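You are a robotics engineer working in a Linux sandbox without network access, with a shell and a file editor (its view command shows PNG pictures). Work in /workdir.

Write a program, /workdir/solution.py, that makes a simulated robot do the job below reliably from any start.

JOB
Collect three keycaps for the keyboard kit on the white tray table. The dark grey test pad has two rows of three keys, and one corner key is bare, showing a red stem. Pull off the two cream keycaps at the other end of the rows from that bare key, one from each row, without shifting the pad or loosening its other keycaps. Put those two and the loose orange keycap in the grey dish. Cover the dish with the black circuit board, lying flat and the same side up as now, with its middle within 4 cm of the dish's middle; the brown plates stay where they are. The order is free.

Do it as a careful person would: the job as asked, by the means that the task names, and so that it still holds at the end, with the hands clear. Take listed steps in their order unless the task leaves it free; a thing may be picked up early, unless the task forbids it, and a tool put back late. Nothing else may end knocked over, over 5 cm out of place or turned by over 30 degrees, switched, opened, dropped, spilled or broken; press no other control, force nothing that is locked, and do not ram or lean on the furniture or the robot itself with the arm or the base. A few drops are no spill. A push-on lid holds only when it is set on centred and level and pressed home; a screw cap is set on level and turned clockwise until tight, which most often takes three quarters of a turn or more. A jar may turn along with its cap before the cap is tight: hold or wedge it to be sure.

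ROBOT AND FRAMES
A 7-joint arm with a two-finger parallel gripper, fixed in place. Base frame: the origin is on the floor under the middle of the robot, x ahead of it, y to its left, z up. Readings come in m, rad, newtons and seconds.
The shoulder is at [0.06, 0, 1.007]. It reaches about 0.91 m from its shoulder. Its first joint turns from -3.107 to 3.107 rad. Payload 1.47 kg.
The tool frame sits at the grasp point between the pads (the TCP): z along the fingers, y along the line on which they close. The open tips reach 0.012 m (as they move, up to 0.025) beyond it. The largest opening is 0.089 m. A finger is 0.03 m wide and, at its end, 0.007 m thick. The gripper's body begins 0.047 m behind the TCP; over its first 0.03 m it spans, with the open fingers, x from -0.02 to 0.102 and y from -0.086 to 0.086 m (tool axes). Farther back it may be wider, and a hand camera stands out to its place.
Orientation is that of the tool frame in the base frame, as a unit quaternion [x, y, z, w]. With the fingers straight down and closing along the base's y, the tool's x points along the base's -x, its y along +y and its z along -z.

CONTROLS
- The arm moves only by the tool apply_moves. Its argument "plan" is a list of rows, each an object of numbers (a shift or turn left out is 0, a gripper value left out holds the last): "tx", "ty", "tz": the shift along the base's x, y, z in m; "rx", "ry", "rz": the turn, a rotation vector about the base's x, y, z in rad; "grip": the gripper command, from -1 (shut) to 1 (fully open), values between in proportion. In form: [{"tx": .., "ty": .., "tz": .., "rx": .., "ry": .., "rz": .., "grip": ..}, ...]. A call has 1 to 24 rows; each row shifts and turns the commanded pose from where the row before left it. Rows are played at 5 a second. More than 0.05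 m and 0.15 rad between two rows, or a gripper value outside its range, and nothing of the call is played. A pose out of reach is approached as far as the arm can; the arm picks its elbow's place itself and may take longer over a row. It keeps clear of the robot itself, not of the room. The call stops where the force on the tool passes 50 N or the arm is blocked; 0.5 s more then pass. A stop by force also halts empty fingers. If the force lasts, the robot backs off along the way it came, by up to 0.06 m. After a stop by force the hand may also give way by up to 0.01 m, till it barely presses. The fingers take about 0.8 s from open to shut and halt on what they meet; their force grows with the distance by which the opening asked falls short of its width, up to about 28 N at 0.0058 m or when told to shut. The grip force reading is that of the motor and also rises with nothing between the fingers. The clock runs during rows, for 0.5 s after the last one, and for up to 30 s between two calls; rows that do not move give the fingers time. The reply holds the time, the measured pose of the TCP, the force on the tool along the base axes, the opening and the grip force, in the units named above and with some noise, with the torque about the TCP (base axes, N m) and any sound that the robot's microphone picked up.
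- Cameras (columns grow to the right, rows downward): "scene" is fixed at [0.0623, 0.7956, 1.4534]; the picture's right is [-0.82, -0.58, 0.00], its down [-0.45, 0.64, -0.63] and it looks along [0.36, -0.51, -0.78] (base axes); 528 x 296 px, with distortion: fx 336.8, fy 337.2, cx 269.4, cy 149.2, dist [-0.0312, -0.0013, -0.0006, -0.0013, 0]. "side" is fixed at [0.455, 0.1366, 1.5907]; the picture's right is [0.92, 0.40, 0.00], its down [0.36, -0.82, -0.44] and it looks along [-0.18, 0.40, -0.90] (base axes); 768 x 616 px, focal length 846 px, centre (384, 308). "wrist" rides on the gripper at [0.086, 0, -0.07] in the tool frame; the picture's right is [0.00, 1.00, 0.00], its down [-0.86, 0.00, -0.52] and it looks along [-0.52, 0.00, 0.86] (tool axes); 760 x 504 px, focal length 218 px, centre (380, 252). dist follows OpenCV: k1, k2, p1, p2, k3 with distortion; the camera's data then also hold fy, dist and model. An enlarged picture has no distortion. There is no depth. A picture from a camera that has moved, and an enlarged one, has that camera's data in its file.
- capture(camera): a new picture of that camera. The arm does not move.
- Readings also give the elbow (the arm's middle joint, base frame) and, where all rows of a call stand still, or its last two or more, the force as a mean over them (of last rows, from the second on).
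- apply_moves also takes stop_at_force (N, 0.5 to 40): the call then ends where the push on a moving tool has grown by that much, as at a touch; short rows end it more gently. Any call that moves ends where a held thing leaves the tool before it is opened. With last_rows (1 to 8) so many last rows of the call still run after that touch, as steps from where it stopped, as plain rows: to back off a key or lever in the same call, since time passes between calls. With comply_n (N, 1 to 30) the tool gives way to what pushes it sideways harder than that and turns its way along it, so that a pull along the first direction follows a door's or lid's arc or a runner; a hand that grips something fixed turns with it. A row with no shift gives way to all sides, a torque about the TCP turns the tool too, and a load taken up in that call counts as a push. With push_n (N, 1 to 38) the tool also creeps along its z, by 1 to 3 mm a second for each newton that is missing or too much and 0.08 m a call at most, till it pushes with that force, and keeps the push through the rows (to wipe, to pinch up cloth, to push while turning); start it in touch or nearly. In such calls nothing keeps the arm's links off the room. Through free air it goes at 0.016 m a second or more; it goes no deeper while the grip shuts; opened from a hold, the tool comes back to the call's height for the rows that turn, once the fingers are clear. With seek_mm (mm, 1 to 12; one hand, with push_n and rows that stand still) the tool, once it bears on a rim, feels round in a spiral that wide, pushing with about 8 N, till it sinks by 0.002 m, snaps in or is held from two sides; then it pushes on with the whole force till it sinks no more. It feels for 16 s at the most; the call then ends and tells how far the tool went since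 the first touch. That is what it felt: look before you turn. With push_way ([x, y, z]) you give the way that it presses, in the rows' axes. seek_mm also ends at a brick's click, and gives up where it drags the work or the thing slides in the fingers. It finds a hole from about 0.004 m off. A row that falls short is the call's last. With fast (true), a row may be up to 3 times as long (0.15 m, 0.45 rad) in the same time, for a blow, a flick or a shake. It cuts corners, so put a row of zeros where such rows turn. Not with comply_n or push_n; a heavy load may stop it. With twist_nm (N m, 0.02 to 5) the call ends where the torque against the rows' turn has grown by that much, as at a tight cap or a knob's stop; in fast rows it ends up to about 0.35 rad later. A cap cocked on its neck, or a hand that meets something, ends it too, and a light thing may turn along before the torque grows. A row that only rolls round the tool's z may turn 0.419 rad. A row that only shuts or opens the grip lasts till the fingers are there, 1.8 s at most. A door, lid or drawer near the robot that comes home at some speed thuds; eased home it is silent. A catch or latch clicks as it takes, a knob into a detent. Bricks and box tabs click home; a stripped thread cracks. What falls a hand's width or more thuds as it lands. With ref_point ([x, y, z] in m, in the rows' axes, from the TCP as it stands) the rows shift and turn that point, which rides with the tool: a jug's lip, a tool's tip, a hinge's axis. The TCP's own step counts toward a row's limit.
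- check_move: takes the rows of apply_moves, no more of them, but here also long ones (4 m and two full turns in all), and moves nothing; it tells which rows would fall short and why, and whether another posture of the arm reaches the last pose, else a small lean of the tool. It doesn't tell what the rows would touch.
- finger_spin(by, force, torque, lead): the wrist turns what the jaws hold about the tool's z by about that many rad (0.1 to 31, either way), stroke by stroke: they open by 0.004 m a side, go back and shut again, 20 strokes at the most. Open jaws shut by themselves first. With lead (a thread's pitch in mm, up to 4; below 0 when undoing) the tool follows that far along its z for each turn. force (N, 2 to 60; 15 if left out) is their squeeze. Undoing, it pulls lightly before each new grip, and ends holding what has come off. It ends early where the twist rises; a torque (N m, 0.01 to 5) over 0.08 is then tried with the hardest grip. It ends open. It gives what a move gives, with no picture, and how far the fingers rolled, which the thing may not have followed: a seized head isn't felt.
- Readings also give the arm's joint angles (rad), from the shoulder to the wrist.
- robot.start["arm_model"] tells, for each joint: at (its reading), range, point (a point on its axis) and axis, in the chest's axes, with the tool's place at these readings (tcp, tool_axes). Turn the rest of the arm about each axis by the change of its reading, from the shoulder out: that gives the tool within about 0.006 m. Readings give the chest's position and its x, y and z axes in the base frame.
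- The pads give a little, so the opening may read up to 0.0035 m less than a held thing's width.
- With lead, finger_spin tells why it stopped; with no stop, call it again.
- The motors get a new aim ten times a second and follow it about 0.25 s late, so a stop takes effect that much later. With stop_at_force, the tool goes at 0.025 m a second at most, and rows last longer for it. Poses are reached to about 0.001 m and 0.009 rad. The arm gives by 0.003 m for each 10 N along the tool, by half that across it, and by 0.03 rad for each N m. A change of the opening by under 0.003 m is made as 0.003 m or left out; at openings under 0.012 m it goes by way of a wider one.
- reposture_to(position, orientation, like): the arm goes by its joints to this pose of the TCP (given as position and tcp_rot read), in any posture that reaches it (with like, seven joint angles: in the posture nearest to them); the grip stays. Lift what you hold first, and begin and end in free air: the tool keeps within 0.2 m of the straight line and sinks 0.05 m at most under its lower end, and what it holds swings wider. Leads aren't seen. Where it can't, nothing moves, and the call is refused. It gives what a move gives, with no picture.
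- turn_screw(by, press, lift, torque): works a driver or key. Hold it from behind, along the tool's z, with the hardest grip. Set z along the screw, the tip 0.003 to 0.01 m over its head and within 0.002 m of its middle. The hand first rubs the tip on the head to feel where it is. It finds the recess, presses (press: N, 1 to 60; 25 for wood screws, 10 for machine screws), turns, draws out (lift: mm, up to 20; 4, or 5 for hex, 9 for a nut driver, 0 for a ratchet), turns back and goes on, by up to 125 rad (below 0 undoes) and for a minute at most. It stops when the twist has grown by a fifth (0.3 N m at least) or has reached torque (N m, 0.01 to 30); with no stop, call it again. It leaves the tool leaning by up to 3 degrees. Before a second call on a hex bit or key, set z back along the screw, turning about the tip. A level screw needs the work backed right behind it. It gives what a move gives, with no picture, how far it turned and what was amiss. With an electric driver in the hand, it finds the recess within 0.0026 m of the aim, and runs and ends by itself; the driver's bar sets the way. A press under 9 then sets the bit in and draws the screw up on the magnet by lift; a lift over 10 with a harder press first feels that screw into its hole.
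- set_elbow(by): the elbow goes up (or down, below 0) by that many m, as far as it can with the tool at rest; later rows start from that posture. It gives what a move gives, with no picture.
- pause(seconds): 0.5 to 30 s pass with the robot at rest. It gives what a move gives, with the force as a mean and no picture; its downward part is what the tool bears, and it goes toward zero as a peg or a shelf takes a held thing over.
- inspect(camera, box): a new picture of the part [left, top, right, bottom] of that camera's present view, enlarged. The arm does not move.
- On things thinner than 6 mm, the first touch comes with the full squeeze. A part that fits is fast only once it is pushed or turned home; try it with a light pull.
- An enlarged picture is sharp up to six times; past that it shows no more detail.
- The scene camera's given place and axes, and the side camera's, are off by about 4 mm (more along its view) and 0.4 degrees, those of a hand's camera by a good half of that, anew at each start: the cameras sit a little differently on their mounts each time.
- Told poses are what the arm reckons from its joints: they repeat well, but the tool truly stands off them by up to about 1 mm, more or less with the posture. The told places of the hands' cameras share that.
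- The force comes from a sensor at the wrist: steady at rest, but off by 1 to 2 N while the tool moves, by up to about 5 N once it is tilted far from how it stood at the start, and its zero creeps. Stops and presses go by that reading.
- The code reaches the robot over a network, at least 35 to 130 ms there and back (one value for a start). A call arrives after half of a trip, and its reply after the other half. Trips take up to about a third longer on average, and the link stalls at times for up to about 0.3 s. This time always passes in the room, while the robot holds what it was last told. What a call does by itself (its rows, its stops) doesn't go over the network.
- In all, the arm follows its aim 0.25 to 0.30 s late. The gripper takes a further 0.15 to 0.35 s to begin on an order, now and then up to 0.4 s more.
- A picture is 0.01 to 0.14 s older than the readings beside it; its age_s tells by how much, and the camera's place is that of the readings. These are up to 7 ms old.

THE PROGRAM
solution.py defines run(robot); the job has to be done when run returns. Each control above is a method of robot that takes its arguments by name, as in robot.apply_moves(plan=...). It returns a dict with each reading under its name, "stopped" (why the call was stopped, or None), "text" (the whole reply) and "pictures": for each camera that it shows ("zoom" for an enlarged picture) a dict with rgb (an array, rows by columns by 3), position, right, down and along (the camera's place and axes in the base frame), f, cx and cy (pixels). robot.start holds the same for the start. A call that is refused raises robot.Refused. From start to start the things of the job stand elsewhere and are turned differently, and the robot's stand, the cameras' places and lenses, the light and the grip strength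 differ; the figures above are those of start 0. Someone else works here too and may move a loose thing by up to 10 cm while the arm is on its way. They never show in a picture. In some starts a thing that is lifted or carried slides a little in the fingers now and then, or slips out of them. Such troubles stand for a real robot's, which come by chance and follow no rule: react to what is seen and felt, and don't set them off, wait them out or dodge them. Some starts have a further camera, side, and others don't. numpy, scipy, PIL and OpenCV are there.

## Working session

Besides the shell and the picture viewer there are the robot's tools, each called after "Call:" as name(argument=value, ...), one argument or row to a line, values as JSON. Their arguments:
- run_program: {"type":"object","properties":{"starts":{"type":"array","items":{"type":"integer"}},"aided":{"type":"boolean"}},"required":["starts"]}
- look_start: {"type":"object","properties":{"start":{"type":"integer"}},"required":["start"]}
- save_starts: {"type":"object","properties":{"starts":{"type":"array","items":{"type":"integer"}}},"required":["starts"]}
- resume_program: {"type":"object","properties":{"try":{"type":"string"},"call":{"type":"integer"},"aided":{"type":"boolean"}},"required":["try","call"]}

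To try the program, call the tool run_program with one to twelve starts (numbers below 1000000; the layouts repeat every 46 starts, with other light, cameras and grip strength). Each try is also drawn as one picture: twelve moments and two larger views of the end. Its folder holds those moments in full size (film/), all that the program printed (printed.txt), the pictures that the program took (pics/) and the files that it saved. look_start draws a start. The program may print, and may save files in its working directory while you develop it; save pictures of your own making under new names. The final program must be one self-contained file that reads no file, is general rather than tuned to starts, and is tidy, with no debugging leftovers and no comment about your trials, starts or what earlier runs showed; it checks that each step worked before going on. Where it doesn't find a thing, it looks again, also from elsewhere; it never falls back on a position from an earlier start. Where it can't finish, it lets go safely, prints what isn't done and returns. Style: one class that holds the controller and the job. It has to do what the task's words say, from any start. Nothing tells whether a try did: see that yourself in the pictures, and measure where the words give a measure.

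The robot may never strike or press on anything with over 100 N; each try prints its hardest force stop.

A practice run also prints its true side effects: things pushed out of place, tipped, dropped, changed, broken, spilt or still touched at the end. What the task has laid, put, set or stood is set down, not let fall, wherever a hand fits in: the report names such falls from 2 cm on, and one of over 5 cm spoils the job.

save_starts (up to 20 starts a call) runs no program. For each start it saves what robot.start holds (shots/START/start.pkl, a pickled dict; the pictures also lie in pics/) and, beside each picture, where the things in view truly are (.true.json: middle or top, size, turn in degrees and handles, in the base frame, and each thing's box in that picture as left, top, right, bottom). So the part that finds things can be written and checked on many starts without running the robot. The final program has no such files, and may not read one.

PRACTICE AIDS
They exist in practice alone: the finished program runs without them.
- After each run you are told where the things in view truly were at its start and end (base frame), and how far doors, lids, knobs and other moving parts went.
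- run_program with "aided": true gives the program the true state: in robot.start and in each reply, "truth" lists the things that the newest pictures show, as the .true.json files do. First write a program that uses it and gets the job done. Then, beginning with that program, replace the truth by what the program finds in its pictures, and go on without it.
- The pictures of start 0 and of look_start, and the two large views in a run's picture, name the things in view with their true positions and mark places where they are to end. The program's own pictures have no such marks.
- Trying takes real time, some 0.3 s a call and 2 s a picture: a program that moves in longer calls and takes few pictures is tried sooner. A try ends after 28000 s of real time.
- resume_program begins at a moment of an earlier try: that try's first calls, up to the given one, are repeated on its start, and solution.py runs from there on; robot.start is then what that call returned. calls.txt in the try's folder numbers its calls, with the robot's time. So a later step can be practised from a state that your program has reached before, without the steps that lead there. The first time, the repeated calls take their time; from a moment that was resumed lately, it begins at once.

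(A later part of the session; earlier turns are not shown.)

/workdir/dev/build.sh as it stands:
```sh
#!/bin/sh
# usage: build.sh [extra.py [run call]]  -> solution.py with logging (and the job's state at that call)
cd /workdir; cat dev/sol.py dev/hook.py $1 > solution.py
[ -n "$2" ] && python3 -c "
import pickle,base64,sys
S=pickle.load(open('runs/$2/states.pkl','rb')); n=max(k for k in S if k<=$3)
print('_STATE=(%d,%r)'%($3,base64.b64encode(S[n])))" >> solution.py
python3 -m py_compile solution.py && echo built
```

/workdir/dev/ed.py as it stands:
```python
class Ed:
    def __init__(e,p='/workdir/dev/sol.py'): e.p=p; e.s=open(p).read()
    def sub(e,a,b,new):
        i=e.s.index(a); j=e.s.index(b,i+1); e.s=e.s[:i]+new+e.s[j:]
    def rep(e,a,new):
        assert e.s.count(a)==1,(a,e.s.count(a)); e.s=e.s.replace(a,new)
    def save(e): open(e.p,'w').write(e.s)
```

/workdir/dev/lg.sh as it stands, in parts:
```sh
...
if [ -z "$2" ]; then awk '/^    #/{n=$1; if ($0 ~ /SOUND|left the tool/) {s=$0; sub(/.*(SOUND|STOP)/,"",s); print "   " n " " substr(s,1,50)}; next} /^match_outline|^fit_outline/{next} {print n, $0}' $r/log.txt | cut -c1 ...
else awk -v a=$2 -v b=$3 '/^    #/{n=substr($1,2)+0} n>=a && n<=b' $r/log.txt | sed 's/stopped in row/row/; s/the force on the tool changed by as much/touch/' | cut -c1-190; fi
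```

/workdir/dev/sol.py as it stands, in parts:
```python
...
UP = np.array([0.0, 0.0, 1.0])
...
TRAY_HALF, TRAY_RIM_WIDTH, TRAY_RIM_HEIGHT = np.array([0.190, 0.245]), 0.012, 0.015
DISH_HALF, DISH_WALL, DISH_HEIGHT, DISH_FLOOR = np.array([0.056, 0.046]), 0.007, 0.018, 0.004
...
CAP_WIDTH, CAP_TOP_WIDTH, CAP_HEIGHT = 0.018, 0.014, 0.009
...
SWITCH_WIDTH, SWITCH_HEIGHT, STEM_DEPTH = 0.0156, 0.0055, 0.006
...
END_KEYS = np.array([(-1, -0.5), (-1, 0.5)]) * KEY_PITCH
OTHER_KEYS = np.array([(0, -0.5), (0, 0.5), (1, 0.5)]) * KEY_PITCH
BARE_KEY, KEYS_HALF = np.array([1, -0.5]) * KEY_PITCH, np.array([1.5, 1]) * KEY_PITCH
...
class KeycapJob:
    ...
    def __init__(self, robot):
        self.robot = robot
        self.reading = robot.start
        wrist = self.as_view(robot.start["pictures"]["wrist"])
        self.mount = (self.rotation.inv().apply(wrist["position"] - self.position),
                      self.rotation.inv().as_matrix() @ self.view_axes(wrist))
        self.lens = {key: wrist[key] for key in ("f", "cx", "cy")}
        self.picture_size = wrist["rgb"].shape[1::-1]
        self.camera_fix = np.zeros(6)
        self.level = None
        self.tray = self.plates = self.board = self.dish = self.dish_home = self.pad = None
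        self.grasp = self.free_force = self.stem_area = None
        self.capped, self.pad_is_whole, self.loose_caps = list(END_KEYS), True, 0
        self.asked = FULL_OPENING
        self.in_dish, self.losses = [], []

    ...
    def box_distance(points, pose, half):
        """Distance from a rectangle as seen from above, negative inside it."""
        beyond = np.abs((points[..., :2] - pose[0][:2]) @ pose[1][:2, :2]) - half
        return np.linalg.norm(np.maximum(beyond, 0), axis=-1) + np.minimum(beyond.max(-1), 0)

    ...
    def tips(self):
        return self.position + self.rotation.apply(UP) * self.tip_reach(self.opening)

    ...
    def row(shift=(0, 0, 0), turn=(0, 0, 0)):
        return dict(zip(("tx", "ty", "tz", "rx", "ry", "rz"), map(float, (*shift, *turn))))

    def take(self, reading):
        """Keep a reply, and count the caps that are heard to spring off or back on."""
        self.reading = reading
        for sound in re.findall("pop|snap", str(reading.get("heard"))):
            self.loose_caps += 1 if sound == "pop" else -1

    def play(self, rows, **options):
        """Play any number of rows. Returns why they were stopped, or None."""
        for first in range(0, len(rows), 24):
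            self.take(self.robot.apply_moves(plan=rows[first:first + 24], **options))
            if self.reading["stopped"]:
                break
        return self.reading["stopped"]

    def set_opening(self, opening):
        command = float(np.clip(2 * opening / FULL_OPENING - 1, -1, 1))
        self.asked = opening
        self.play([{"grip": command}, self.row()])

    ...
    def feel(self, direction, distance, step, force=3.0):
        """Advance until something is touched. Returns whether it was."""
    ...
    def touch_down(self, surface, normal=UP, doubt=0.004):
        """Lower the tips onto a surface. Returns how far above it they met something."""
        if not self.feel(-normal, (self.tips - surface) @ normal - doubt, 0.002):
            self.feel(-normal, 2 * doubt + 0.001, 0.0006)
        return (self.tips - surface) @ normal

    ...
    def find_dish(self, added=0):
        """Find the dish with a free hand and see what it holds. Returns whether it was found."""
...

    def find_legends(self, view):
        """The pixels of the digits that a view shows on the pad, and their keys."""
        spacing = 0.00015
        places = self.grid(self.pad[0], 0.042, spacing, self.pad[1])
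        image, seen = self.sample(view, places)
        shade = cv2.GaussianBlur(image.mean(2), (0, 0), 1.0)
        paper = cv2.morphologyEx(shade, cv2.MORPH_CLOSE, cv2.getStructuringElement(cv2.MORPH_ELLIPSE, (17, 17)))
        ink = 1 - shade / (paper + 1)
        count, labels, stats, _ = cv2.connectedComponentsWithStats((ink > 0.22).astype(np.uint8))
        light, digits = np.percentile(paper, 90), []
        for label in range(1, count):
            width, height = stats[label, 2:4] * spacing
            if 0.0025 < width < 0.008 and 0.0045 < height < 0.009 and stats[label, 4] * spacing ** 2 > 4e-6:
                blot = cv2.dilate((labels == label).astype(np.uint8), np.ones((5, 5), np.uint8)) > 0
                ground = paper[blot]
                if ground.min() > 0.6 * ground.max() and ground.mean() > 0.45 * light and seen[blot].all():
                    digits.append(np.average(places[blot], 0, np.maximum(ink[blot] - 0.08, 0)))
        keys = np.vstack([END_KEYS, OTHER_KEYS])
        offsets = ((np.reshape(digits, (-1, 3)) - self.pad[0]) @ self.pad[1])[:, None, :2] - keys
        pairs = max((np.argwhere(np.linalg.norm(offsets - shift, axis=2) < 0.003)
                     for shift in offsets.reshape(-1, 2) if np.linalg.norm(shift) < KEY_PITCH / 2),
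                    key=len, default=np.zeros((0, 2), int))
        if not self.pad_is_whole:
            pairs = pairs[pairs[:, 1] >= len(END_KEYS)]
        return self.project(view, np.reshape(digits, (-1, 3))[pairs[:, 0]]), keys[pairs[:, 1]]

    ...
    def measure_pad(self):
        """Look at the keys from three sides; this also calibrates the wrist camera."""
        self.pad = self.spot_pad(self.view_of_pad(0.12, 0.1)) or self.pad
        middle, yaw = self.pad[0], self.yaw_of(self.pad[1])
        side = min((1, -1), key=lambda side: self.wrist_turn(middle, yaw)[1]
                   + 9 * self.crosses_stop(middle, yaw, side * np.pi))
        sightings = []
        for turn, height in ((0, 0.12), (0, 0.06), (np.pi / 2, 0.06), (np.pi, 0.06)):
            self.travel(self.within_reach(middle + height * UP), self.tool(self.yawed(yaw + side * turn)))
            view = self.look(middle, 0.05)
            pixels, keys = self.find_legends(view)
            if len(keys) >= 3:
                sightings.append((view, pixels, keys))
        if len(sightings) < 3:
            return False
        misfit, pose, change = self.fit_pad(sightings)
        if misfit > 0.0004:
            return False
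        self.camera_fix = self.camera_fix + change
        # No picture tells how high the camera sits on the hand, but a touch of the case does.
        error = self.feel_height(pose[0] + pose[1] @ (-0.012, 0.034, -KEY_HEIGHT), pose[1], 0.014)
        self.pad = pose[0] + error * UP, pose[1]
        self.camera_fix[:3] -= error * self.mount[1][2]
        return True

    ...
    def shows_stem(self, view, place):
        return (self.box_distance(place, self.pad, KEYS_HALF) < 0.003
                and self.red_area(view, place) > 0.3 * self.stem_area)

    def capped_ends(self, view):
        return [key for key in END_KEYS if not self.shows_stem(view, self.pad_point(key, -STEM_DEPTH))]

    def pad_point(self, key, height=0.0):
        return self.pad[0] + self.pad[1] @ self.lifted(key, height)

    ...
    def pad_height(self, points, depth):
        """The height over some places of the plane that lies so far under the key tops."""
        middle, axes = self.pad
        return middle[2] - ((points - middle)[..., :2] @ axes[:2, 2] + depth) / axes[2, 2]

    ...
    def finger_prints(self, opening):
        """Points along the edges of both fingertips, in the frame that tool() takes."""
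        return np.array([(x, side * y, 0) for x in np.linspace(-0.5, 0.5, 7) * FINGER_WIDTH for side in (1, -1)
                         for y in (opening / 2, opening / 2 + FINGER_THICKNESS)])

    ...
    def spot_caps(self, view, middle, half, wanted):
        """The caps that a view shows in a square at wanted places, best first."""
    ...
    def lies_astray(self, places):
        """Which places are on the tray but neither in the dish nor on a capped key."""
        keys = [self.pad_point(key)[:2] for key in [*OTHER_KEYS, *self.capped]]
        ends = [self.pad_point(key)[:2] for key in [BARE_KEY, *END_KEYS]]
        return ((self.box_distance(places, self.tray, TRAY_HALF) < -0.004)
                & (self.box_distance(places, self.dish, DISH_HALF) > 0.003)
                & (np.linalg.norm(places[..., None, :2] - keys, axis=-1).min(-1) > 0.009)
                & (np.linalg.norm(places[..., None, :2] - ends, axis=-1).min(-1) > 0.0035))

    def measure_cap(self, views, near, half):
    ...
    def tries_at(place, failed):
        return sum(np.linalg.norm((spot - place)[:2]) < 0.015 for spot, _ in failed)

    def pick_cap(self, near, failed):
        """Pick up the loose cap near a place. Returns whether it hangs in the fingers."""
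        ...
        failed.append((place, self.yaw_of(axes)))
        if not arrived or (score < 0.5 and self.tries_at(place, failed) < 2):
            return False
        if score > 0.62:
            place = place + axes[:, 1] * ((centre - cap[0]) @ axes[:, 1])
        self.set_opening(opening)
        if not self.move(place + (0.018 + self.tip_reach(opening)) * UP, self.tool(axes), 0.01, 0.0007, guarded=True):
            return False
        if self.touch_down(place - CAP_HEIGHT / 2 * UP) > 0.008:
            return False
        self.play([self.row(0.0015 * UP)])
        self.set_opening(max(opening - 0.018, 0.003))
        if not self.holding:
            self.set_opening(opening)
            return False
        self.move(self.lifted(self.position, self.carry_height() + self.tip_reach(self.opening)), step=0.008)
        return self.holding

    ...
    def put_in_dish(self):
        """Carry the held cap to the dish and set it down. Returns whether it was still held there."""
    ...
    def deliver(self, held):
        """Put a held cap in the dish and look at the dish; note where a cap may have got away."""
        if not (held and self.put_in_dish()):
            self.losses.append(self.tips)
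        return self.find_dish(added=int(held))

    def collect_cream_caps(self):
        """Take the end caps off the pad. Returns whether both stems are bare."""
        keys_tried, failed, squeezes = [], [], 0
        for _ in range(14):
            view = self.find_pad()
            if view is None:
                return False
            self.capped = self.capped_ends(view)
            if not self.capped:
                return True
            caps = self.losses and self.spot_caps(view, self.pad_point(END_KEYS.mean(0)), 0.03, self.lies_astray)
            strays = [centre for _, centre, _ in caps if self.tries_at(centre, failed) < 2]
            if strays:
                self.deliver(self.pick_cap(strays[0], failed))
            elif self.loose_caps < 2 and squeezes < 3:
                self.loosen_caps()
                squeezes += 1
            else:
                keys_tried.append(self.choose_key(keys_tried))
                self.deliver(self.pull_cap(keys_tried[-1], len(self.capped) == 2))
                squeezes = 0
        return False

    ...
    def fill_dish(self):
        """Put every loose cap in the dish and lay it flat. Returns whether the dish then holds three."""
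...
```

```bash
cd /workdir/dev; cat > p8.py <<'EOF'
from ed import Ed
e=Ed()
e.rep('''            if self.reading["stopped"]:
                break
        return self.reading["stopped"]
''','''            if self.reading["stopped"]:
                break
        stop = self.reading["stopped"]
        if self.opening > self.asked + 0.003 and not self.holding:
            # The fingers are still spread, so one reading without grip force does not prove a loss.
            self.take(self.robot.pause(seconds=0.5))
        return stop
''')
e.rep('''        self.capped, self.pad_is_whole, self.loose_caps = list(END_KEYS), True, 0
''','''        self.capped, self.bare, self.pad_is_whole, self.loose_caps = list(END_KEYS), [BARE_KEY], True, 0
''')
e.rep('''    def find_legends(self, view):''','''    def find_legends(self, view, with_ends):''')
e.rep('''        if not self.pad_is_whole:
            pairs''','''        if not with_ends:
            pairs''')
e.rep('''            pixels, keys = self.find_legends(view)
            if len(keys) >= 3:''','''            pixels, keys = self.find_legends(view, self.pad_is_whole)
            if len(keys) >= 3:''')
e.rep('''        pixels, keys = self.find_legends(view)
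        if len(keys) < least:''','''        pixels, keys = self.find_legends(view, self.pad_is_whole)
        if len(keys) < least:''')
e.rep('''    def capped_ends(self, view):
        return [key for key in END_KEYS if not self.shows_stem(view, self.pad_point(key, -STEM_DEPTH))]
''','''    def read_keys(self, view):
        """Note which end keys are bare and which bear their caps squarely.

        Returns the places of those that are neither, as when a cap has fallen back askew.
        """
        self.capped, self.bare, askew = [], [BARE_KEY], []
        legends = self.find_legends(view, True)[1].tolist()
        for key in END_KEYS:
            if self.shows_stem(view, self.pad_point(key, -STEM_DEPTH)):
                self.bare.append(key)
            elif key.tolist() in legends or not self.losses:
                self.capped.append(key)
            else:
                askew.append(self.pad_point(key))
        return askew
''')
e.rep('''        """Which places are on the tray but neither in the dish nor on a capped key."""
        keys = [self.pad_point(key)[:2] for key in [*OTHER_KEYS, *self.capped]]
        ends = [self.pad_point(key)[:2] for key in [BARE_KEY, *END_KEYS]]
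        return ((self.box_distance(places, self.tray, TRAY_HALF) < -0.004)
                & (self.box_distance(places, self.dish, DISH_HALF) > 0.003)
                & (np.linalg.norm(places[..., None, :2] - keys, axis=-1).min(-1) > 0.009)
                & (np.linalg.norm(places[..., None, :2] - ends, axis=-1).min(-1) > 0.0035))
''','''        """Which places are on the tray but neither in the dish, nor on a capped key, nor on a bare stem."""
        return ((self.box_distance(places, self.tray, TRAY_HALF) < -0.004)
                & (self.box_distance(places, self.dish, DISH_HALF) > 0.003)
                & (self.key_distance(places, [*OTHER_KEYS, *self.capped]) > 0.009)
                & (self.key_distance(places, self.bare) > 0.0035))

    def key_distance(self, places, keys):
        return np.min([np.linalg.norm((places - self.pad_point(key))[..., :2], axis=-1) for key in keys], 0)
''')
e.rep('''        if self.touch_down(place - CAP_HEIGHT / 2 * UP) > 0.008:
            return False
        self.play([self.row(0.0015 * UP)])
''','''        if self.key_distance(place + self.finger_prints(opening) @ axes.T, self.bare).min() < 0.006:
            # A finger is over a bare stem and has to stop short of pressing it.
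            if self.feel(-UP, self.tips[2] - self.pad_height(place, STEM_DEPTH - 0.001), 0.001):
                return False
        elif self.touch_down(place - CAP_HEIGHT / 2 * UP) > 0.008:
            return False
        else:
            self.play([self.row(0.0015 * UP)])
''')
e.rep('''        if not (held and self.put_in_dish()):
            self.losses.append(self.tips)
''','''        held = held or self.holding
        if not (held and self.put_in_dish()):
            self.losses.append(self.tips)
''')
e.rep('''            self.capped = self.capped_ends(view)
            if not self.capped:
                return True
            caps = self.losses and self.spot_caps(view, self.pad_point(END_KEYS.mean(0)), 0.03, self.lies_astray)
            strays = [centre for _, centre, _ in caps if self.tries_at(centre, failed) < 2]
            if strays:
                self.deliver(self.pick_cap(strays[0], failed))
            elif self.loose_caps < 2 and squeezes < 3:
''','''            askew = self.read_keys(view)
            if not (askew or self.capped):
                return True
            caps = self.losses and self.spot_caps(view, self.pad_point(END_KEYS.mean(0)), 0.03, self.lies_astray)
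            strays = [centre for _, centre, _ in caps if self.tries_at(centre, failed) < 2]
            strays += [place for place in askew if self.tries_at(place, failed) < 6]
            if strays:
                self.deliver(self.pick_cap(strays[0], failed))
            elif not self.capped:
                return False
            elif self.loose_caps < 2 and squeezes < 3:
''')
e.save()
EOF
python3 p8.py; sed -i 's/capped_ends/read_keys/' hook.py; grep -n 'capped_ends\|END_KEYS\]' sol.py
cat > r1.py <<'EOF'

def _main(job):
    job.bare = getattr(job, "bare", [BARE_KEY]); job.asked = 0.06
    job.losses = job.losses or [job.tips]
    print(job.find_dish(), job.collect_cream_caps(), job.fill_dish())
EOF
cd ..; sh dev/build.sh dev/r1.py 065_start78 101; sed -n 99,103p runs/065_start78/calls.txt
```

```text
1013:                                        ([BARE_KEY, *END_KEYS], SWITCH_WIDTH, SWITCH_HEIGHT)):
built
99 149.3 s apply_moves
100 151.1 s apply_moves
101 152.8 s apply_moves
102 152.9 s inspect
103 158.1 s apply_moves
```

Call:
resume_program(
  try="065_start78",
  call=101,
  aided=true,
)

```text
start 78: the program ran to its end; ended at 257 s after 72 calls; force stops 0; side effects: none; picture: runs/066_start78/film.png
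truly, at the start (base frame, m): keycap four middle [0.451, 0.465, 0.765], turned 0.0 degrees; test dish top [0.355, 0.55, 0.744], turned -90.0 degrees; keycap one middle [0.451, 0.484, 0.765], turned 0.0 degrees; orange keycap middle [0.38, 0.452, 0.744], turned 99.0 degrees; black circuit board middle [0.237, 0.568, 0.747], turned -90.0 degrees; grey test dish middle [0.355, 0.55, 0.749], turned -90.0 degrees; six-key test pad middle [0.47, 0.5, 0.751], turned 0.0 degrees; striped scarf middle [0.656, 0.221, 0.776]; keycap five middle [0.47, 0.465, 0.765], turned 0.0 degrees; test key six middle [0.489, 0.465, 0.762], slid to -0.0 (shut 0.0, open 0.004)
truly, at the end (base frame, m): keycap four middle [0.378, 0.568, 0.748], turned -1.0 degrees; test dish top [0.355, 0.55, 0.744], turned -90.0 degrees; keycap one middle [0.363, 0.535, 0.748], turned 3.0 degrees; orange keycap middle [0.339, 0.571, 0.748], turned 92.0 degrees; black circuit board middle [0.237, 0.568, 0.747], turned -90.0 degrees; grey test dish middle [0.355, 0.55, 0.749], turned -90.0 degrees; six-key test pad middle [0.471, 0.506, 0.751], turned -1.0 degrees; six-key test pad cord middle [0.482, 0.589, 0.768]; keycap two middle [0.471, 0.49, 0.765], turned -1.0 degrees; test key four middle [0.452, 0.471, 0.762], slid to -0.0 (shut 0.0, open 0.004); keycap five middle [0.471, 0.471, 0.765], turned -1.0 degrees; keycap three middle [0.49, 0.489, 0.765], turned -1.0 degrees; six-key test pad plug middle [0.47, 0.651, 0.761], turned 1.0 degrees; test key six middle [0.49, 0.47, 0.762], slid to -0.0 (shut 0.0, open 0.004); brown stepped plate middle [0.236, 0.566, 0.744], turned -90.0 degrees; brown stepped plate middle [0.236, 0.566, 0.741], turned -90.0 degrees
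truly, parts that move: test key six slides from 0 (shut) to 4 (open) mm: -0 at the start, -0 to -0 on the way, -0 at the end; test key four slides from 0 (shut) to 4 (open) mm: -0 at the start, -0 to 2.6 on the way, -0 at the end; test key one slides from 0 (shut) to 4 (open) mm: -0 at the start, -0 to -0 on the way, -0 at the end
True True True
pick- pick+ put+ pick+ put+
t=257 calls=171 level=0.7399
```

```bash
cd /workdir; sed -n 8,110p runs/066_start78/log.txt | cut -c1-180 | grep -v 'keycap two\|keycap five' | sed 's/stopped in row/row/; s/the force on the tool changed by as much/touch/'
```

```text
    #102 inspect {'camera': 'wrist', 'box': [256, 0, 500, 269]}
track_dish -> 0.0000
spot_caps -> ((0.9264,[0.3772, 0.5708, 0.7484],A(0.0,tilt 0.0)))
find_dish -> True
    #103 apply5 t157 p[0.4348, 0.4798, 0.8491] F[0.0, 0.4, 0.4] M[-0.05, -0.01, 0.0] w0.0596 g0 j7 0.68
    #104 inspect {'camera': 'wrist', 'box': [309, 122, 450, 262]}
track_pad -> True
red_area -> 44e-6
red_area -> 0.0000
read_keys -> ([0.4513, 0.4896, 0.7695])
red_area -> 0.0000
spot_caps -> ((0.7247,[0.4484, 0.4876, 0.7695],A(6.0,tilt 25.0)))
    #105 inspect {'camera': 'wrist', 'box': [309, 121, 449, 262]}
track_pad -> True
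    #106 apply3 t159 p[0.3878, 0.4867, 0.8395] F[-0.1, 0.5, 0.1] M[-0.06, -0.01, 0.0] w0.0596 g0 j7 0.74
    #107 inspect {'camera': 'wrist', 'box': [295, 61, 459, 240]}
measure_cap -> (0.7808,[0.4474, 0.4876, 0.7684],A(-84.0,tilt 25.0))
    #108 apply13 t163 p[0.4497, 0.4275, 0.8396] F[-0.1, 0.3, 0.2] M[-0.03, -0.02, 0.0] w0.0596 g0 j7 -0.86
    #109 inspect {'camera': 'wrist', 'box': [296, 61, 460, 240]}
measure_cap -> (0.7074,[0.4469, 0.4881, 0.7699],A(-5.8,tilt 25.0))
red_area -> 0.0000
locate_cap -> ([0.4469, 0.4881, 0.7699],A(-5.8,tilt 25.0))
plan_grasp -> ([0.4429, 0.4881, 0.7699],A(0.0,tilt 0.0),0.0274)
    #110 apply13 t167 p[0.4421, 0.4878, 0.825] F[-0.3, 0.2, 0.1] M[-0.01, -0.05, 0.0] w0.0596 g0 j7 -2.22
    #111 apply2 t168 p[0.4436, 0.4881, 0.8113] F[-0.2, 0.2, 0.5] M[-0.02, -0.03, 0.01] w0.0596 g0 j7 -2.23
    #112 inspect {'camera': 'wrist', 'box': [309, 214, 447, 326]}
measure_cap -> (0.4600,[0.4424, 0.4856, 0.7678],A(74.6,tilt 50.0))
pick_cap -> False
    #113 apply2 t169 p[0.4435, 0.4882, 0.8249] F[-0.4, 0.1, 0.2] M[-0.01, -0.06, -0.01] w0.0596 g0 j7 -2.23
    #114 apply3 t170 p[0.4105, 0.5506, 0.8473] F[-0.1, 0.1, 0.2] M[-0.01, -0.01, 0.01] w0.0596 g0 j7 -2.13
    #115 inspect {'camera': 'wrist', 'box': [258, 0, 502, 270]}
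track_dish -> 0.0032
spot_caps -> ((0.9454,[0.3787, 0.5693, 0.7484],A(85.0,tilt 0.0)))
find_dish -> True
    #116 apply4 t175 p[0.5067, 0.4807, 0.85] F[0.4, 0.3, -0.3] M[-0.03, 0.03, 0.0] w0.0596 g0 j7 -2.33
    #117 inspect {'camera': 'wrist', 'box': [307, 117, 448, 259]}
track_pad -> True
red_area -> 46e-6
red_area -> 0.0000
read_keys -> ([0.4503, 0.4888, 0.7695])
red_area -> 0.0000
spot_caps -> ((0.8538,[0.4474, 0.4882, 0.765],A(0.0,tilt 180.0)))
    #118 inspect {'camera': 'wrist', 'box': [306, 116, 447, 258]}
track_pad -> True
    #119 apply2 t177 p[0.5066, 0.4891, 0.8348] F[-0.1, 0.2, -0.2] M[-0.03, -0.02, 0.0] w0.0596 g0 j7 -2.32
    #120 inspect {'camera': 'wrist', 'box': [296, 64, 459, 242]}
measure_cap -> (0.8451,[0.4479, 0.4882, 0.765],A(0.0,tilt 180.0))
    #121 apply13 t180 p[0.4472, 0.4277, 0.8349] F[-0.1, 0.1, -0.2] M[0.0, -0.01, -0.01] w0.0596 g0 j7 -0.86
    #122 inspect {'camera': 'wrist', 'box': [297, 60, 460, 240]}
measure_cap -> (0.7454,[0.4464, 0.4872, 0.7699],A(-5.8,tilt 25.0))
red_area -> 0.0000
locate_cap -> ([0.4464, 0.4872, 0.7699],A(-5.8,tilt 25.0))
plan_grasp -> ([0.4364, 0.4872, 0.7699],A(0.0,tilt 0.0),0.0274)
    #123 apply13 t184 p[0.4363, 0.4883, 0.8254] F[-0.4, 0.0, 0.1] M[0.01, -0.06, 0.0] w0.0596 g0 j7 -2.22
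    #124 apply2 t185 p[0.437, 0.4868, 0.8103] F[0.1, -0.2, 0.0] M[0.03, 0.03, 0.0] w0.0596 g0 j7 -2.22
    #125 inspect {'camera': 'wrist', 'box': [311, 225, 447, 333]}
measure_cap -> (0.4361,[0.4409, 0.4862, 0.7678],A(74.6,tilt 50.0))
    #126 apply2 t187 p[0.4371, 0.4868, 0.8106] F[-0.15, 0.02, 0.01] M[0.01, -0.04, 0.01] w0.0276 g0 j7 -2.22
    #127 apply2 t188 p[0.4361, 0.4866, 0.8125] F[-0.2, 0.1, 0.1] M[0.0, -0.03, 0.01] w0.0276 g0 j7 -2.22
    #128 apply2 t189 p[0.4368, 0.4877, 0.8133] F[-0.1, 0.3, 0.1] M[-0.02, -0.02, -0.01] w0.0276 g0 j7 -2.21
    #129 apply24 t194 p[0.4366, 0.4879, 0.7889] F[-0.3, 0.3, 0.5] M[-0.07, -0.05, 0.01] w0.0280 g0 j7 -2.23
    #130 apply1 t195 p[0.4365, 0.4879, 0.7884] F[-0.2, 0.3, 0.5] M[-0.05, -0.04, 0.0] w0.0276 g0 j7 -2.23 SOUND click
    #131 apply2 t197 p[0.4361, 0.4882, 0.7884] F[-0.47, 0.3, 0.48] M[-0.01, 0.0, 0.0] w0.0176 g19 j7 -2.22
      TRUTH keycap one ([0.446, 0.487, 0.766], -2.0, 34)
      TRUTH six-key test pad ([0.471, 0.506, 0.751], -1.0, 0)
    #132 apply4 t198 p[0.4366, 0.4874, 0.8055] F[-0.1, 0.1, -0.2] M[-0.01, -0.03, 0.0] w0.0176 g19 j7 -2.22
      TRUTH keycap one ([0.447, 0.486, 0.783], -2.0, 34)
pick_cap -> True
plan_release -> ([0.3493, 0.5331, 0.7579],A(2.0,tilt 0.0))
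    #133 apply5 t200 p[0.3488, 0.5333, 0.8056] F[-0.2, 0.0, 0.2] M[0.02, -0.03, -0.01] w0.0176 g20 j7 -2.07
      TRUTH keycap one ([0.359, 0.532, 0.784], -1.0, 34)
carry -> True
    #134 capture {'camera': 'wrist'}
track_dish -> 0.0017
    #135 apply15 t204 p[0.349, 0.5333, 0.7774] F[0.0, 0.3, -0.1] M[-0.03, 0.0, 0.01] w0.0176 g19 j7 -2.07
      TRUTH keycap one ([0.359, 0.532, 0.756], -1.0, 34)
    #136 apply24 t206 p[0.3491, 0.5334, 0.7761] F[0.0, 0.4, 0.5] M[-0.02, -0.01, 0.0] w0.0176 g19 j7 -2.07 STOP row 6: touch a
      TRUTH keycap one ([0.359, 0.533, 0.754], -1.0, 34)
touch_down -> 0.0072
    #137 apply2 t207 p[0.3491, 0.5333, 0.776] F[0.01, 0.3, 0.15] M[-0.02, -0.01, 0.0] w0.0244 g0 j7 -2.07
      TRUTH keycap one ([0.363, 0.535, 0.748], 3.0, 0)
    #138 apply5 t209 p[0.3491, 0.5332, 0.8061] F[0.0, 0.1, -0.1] M[0.0, 0.01, 0.0] w0.0244 g0 j7 -2.07
put_in_dish -> True
    #139 apply2 t210 p[0.349, 0.5329, 0.8249] F[-0.1, 0.4, 0.0] M[-0.04, -0.02, 0.0] w0.0244 g0 j7 -2.07
    #140 apply2 t211 p[0.349, 0.533, 0.8249] F[-0.12, 0.35, -0.1] M[-0.05, -0.01, 0.0] w0.0604 g0 j7 -2.07
    #141 apply3 t212 p[0.4098, 0.5527, 0.8471] F[-0.2, 0.1, -0.2] M[-0.01, -0.03, -0.01] w0.0604 g0 j7 -2.14
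    #142 inspect {'camera': 'wrist', 'box': [257, 0, 503, 269]}
track_dish -> 0.0017
spot_caps -> ((1.0414,[0.3637, 0.5363, 0.7484],A(5.0,tilt 0.0)),(0.9569,[0.3787, 0.5678, 0.7484],A(85.0,tilt 0.0)))
find_dish -> True
    #143 apply4 t217 p[0.5048, 0.4806, 0.85] F[-0.2, 0.1, -0.1] M[0.0, -0.02, 0.0] w0.0604 g0 j7 -2.33
    #144 inspect {'camera': 'wrist', 'box': [307, 120, 447, 261]}
track_pad -> True
red_area -> 46e-6
red_area -> 50e-6
read_keys -> ()
    #145 apply6 t219 p[0.374, 0.5225, 0.9811] F[-0.3, 0.1, -0.1] M[-0.01, -0.04, 0.0] w0.0604 g0 j7 -2.09
    #146 capture {'camera': 'wrist'}
spot_orange -> [0.38, 0.4582, 0.7459]
```

```bash
cd /workdir; grep -c 'click' runs/06[0245]*/log.txt | grep -v ':0'; for r in 065_start64 065_start73; do grep -n -B4 -A3 'click' runs/$r/log.txt | cut -c1-170| head -30; done
```

```text
runs/060_start6/log.txt:1
runs/062_start10/log.txt:1
```

```bash
cd /workdir; for r in 060_start6 062_start10; do grep -n -B7 -A3 'click' runs/$r/log.txt | cut -c1-170| head -30; echo; done; sed -n '/^lower_to_keys/,/^pinch_cap/p' runs/065_start73/log.txt | cut -c1-150 | grep -v 'two\|five' | head -50
```

```text
113-    #67 pause t101 p[0.441, 0.4502, 0.7944] F[0.02, -0.27, -0.51] M[-0.01, 0.02, 0.0] w0.0230 g0 j7 0.87
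114-lower_to_keys -> [0.4417, 0.4344, 0.7639]
115-    #68 apply3 t102 p[0.4417, 0.4482, 0.7902] F[0.0, -0.4, -0.6] M[0.02, 0.0, 0.01] w0.0230 g0 j7 0.87
116-    #69 apply16 t105 p[0.4415, 0.4448, 0.7849] F[-0.3, -0.4, 0.3] M[-0.03, 0.02, 0.01] w0.0230 g0 j7 0.87 STOP stopped in row 15: the force on the tool changed by as 
117-touch_down -> -0.0015
118-    #70 apply1 t106 p[0.4416, 0.445, 0.7849] F[-0.3, -0.3, 1.7] M[-0.01, 0.02, 0.02] w0.0227 g0 j7 0.87
119-      TRUTH keycap four ([0.45, 0.416, 0.766], 1.0, 2)
120:    #71 apply2 t108 p[0.4414, 0.445, 0.7841] F[-0.02, -0.16, 0.78] M[-0.02, 0.0, 0.02] w0.0179 g19 j7 0.87 SOUND click
121-      TRUTH keycap four ([0.45, 0.415, 0.764], -1.0, 1)
122-      TRUTH keycap one ([0.45, 0.434, 0.767], 1.0, 4)
123-pinch_cap -> True

114-    #67 apply2 t105 p[0.4818, 0.4177, 0.7959] F[0.1, -0.1, 0.3] M[0.0, 0.04, 0.02] w0.0232 g0 j7 -0.55
115-    #68 pause t106 p[0.4818, 0.4176, 0.7957] F[0.16, -0.04, 0.24] M[-0.01, 0.04, 0.01] w0.0232 g0 j7 -0.55
116-lower_to_keys -> [0.4978, 0.4202, 0.7649]
117-    #69 apply3 t107 p[0.4851, 0.4178, 0.7902] F[-0.1, -0.2, 0.2] M[0.01, 0.02, 0.03] w0.0232 g0 j7 -0.55
118-    #70 apply16 t110 p[0.4877, 0.4187, 0.7859] F[0.0, -0.5, 0.6] M[0.05, 0.02, 0.05] w0.0232 g0 j7 -0.55 STOP stopped in row 12: the force on the tool changed by as m
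119-touch_down -> -0.0015
120-    #71 apply1 t111 p[0.4877, 0.4188, 0.7859] F[-0.1, -0.5, 2.6] M[0.0, 0.06, 0.02] w0.0232 g0 j7 -0.55
121:    #72 apply2 t113 p[0.4861, 0.4181, 0.7849] F[-2.1, -0.1, 1.3] M[0.05, 0.08, 0.05] w0.0180 g28 j7 -0.55 SOUND click
122-      TRUTH keycap four ([0.515, 0.431, 0.765], 98.0, 1)
123-pinch_cap -> True
124-    #73 apply2 t114 p[0.488, 0.4176, 0.7886] F[0.1, 0.2, 0.7] M[-0.06, 0.08, 0.0] w0.0180 g28 j7 -0.55

lower_to_keys -> [0.4931, 0.4252, 0.7559]
    #54 apply8 t84 p[0.4934, 0.4244, 0.7829] F[0.0, -0.2, -0.1] M[0.02, -0.01, 0.02] w0.0425 g0 j7 0.48
    #55 apply12 t87 p[0.4933, 0.4246, 0.78] F[0.0, -0.3, 0.7] M[0.0, -0.01, 0.01] w0.0428 g0 j7 0.48 STOP stopped in row 9: the force on the tool chan
touch_down -> 0.0005
    #56 apply2 t88 p[0.4936, 0.4243, 0.7805] F[0.43, -0.66, 0.97] M[-0.18, -0.05, -0.03] w0.0364 g25 j7 0.48 SOUND pop, pop
      TRUTH keycap four ([0.501, 0.415, 0.765], -1.0, 2)
      TRUTH keycap one ([0.501, 0.434, 0.765], 1.0, 3)
    #57 apply3 t90 p[0.4936, 0.4243, 0.7805] F[-2.1, -2.8, 7.5] M[-0.24, 0.0, -0.05] w0.0364 g25 j7 0.48
    #58 apply3 t91 p[0.4918, 0.4243, 0.7815] F[-1.4, -2.7, 8.3] M[-0.11, 0.44, 0.0] w0.0367 g25 j7 0.50
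      TRUTH six-key test pad ([0.52, 0.45, 0.753], 0.0, 2)
    #59 apply2 t93 p[0.4915, 0.4241, 0.7816] F[0.15, -0.31, 0.27] M[0.06, -0.03, 0.01] w0.0432 g0 j7 0.50
      TRUTH keycap four ([0.5, 0.415, 0.767], 1.0, 0)
      TRUTH keycap one ([0.5, 0.434, 0.767], 1.0, 0)
      TRUTH six-key test pad ([0.519, 0.45, 0.751], 0.0, 0)
    #60 apply5 t94 p[0.4901, 0.4246, 0.8022] F[-0.2, -0.1, -0.2] M[0.02, -0.03, 0.02] w0.0432 g0 j7 0.52
    #61 apply2 t95 p[0.4906, 0.4238, 0.8059] F[-0.2, -0.2, -0.2] M[0.02, -0.04, 0.0] w0.0432 g0 j7 0.52
loosen_caps -> None
    #62 apply2 t96 p[0.4906, 0.4233, 0.8258] F[-0.1, -0.3, -0.1] M[0.04, 0.0, 0.0] w0.0432 g0 j7 0.53
    #63 apply2 t97 p[0.4901, 0.4241, 0.8246] F[0.1, -0.3, 0.0] M[0.04, 0.01, 0.01] w0.0432 g0 j7 0.53
    #64 apply2 t99 p[0.4901, 0.424, 0.8247] F[-0.02, -0.21, 0.02] M[0.03, 0.0, 0.0] w0.0605 g0 j7 0.53
    #65 apply2 t100 p[0.4856, 0.4249, 0.8501] F[-0.1, -0.2, 0.0] M[0.02, -0.02, 0.0] w0.0605 g0 j7 0.53
    #66 inspect {'camera': 'wrist', 'box': [308, 122, 448, 261]}
track_pad -> True
red_area -> 0.0000
red_area -> 0.0000
capped_ends -> ([-0.019, -0.0095],[-0.019, 0.0095])
choose_key -> [-0.019, -0.0095]
    #67 apply2 t102 p[0.4857, 0.4249, 0.8501] F[-0.14, -0.25, 0.01] M[0.04, -0.02, -0.01] w0.0232 g0 j7 0.53
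    #68 apply5 t103 p[0.4924, 0.3934, 0.8081] F[-0.4, -0.2, 0.0] M[0.04, -0.06, 0.01] w0.0232 g0 j7 -0.17
      TRUTH orange keycap ([0.417, 0.396, 0.745], -1.0, 0)
    #69 inspect {'camera': 'wrist', 'box': [308, 151, 436, 292]}
      TRUTH orange keycap ([0.389, 0.384, 0.744], -6.0, 0)
track_pad -> True
    #70 apply3 t105 p[0.4918, 0.4, 0.7948] F[-0.3, -0.3, 0.2] M[0.03, -0.06, 0.0] w0.0232 g0 j7 -0.20
    #71 apply2 t106 p[0.4926, 0.4008, 0.7949] F[-0.4, -0.2, 0.0] M[0.04, -0.07, -0.01] w0.0232 g0 j7 -0.19
    #72 pause t107 p[0.4925, 0.4008, 0.7949] F[-0.5, -0.29, 0.03] M[0.04, -0.08, -0.01] w0.0232 g0 j7 -0.19
lower_to_keys -> [0.4921, 0.4171, 0.7647]
    #73 apply3 t108 p[0.493, 0.4036, 0.7897] F[-0.5, -0.3, 0.0] M[0.04, -0.08, -0.02] w0.0232 g0 j7 -0.20
    #74 apply16 t111 p[0.4927, 0.4059, 0.7865] F[-0.3, -0.4, 0.9] M[0.05, -0.05, 0.01] w0.0232 g0 j7 -0.18 STOP stopped in row 12: the force on the to
touch_down -> -0.0004
    #75 apply1 t112 p[0.4929, 0.4059, 0.7864] F[-0.5, -0.5, 2.4] M[0.02, -0.04, 0.02] w0.0232 g0 j7 -0.18
    #76 apply2 t114 p[0.4929, 0.4062, 0.7853] F[-0.44, -0.99, 1.09] M[0.03, -0.04, 0.0] w0.0180 g17 j7 -0.18
      TRUTH keycap four ([0.5, 0.417, 0.767], 1.0, 1)
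      TRUTH keycap one ([0.5, 0.436, 0.765], 0.0, 2)
      TRUTH six-key test pad ([0.52, 0.452, 0.751], -1.0, 0)
pinch_cap -> True
lower_to_keys -> [0.4927, 0.4361, 0.7646]
    #101 apply10 t152 p[0.493, 0.4353, 0.7892] F[-0.3, -0.3, 0.5] M[0.06, -0.03, 0.01] w0.0229 g0 j7 0.50
    #102 apply2 t153 p[0.4929, 0.4353, 0.7892] F[-0.21, -0.25, 0.21] M[0.04, -0.03, 0.01] w0.0160 g17 j7 0.50
pinch_cap -> True
```

```bash
cd /workdir; sh dev/build.sh; cp dev/sol.py dev/sol_v11.py; awk 'length>120{print FILENAME": "FNR": "length}' dev/sol.py
```

```text
built
```

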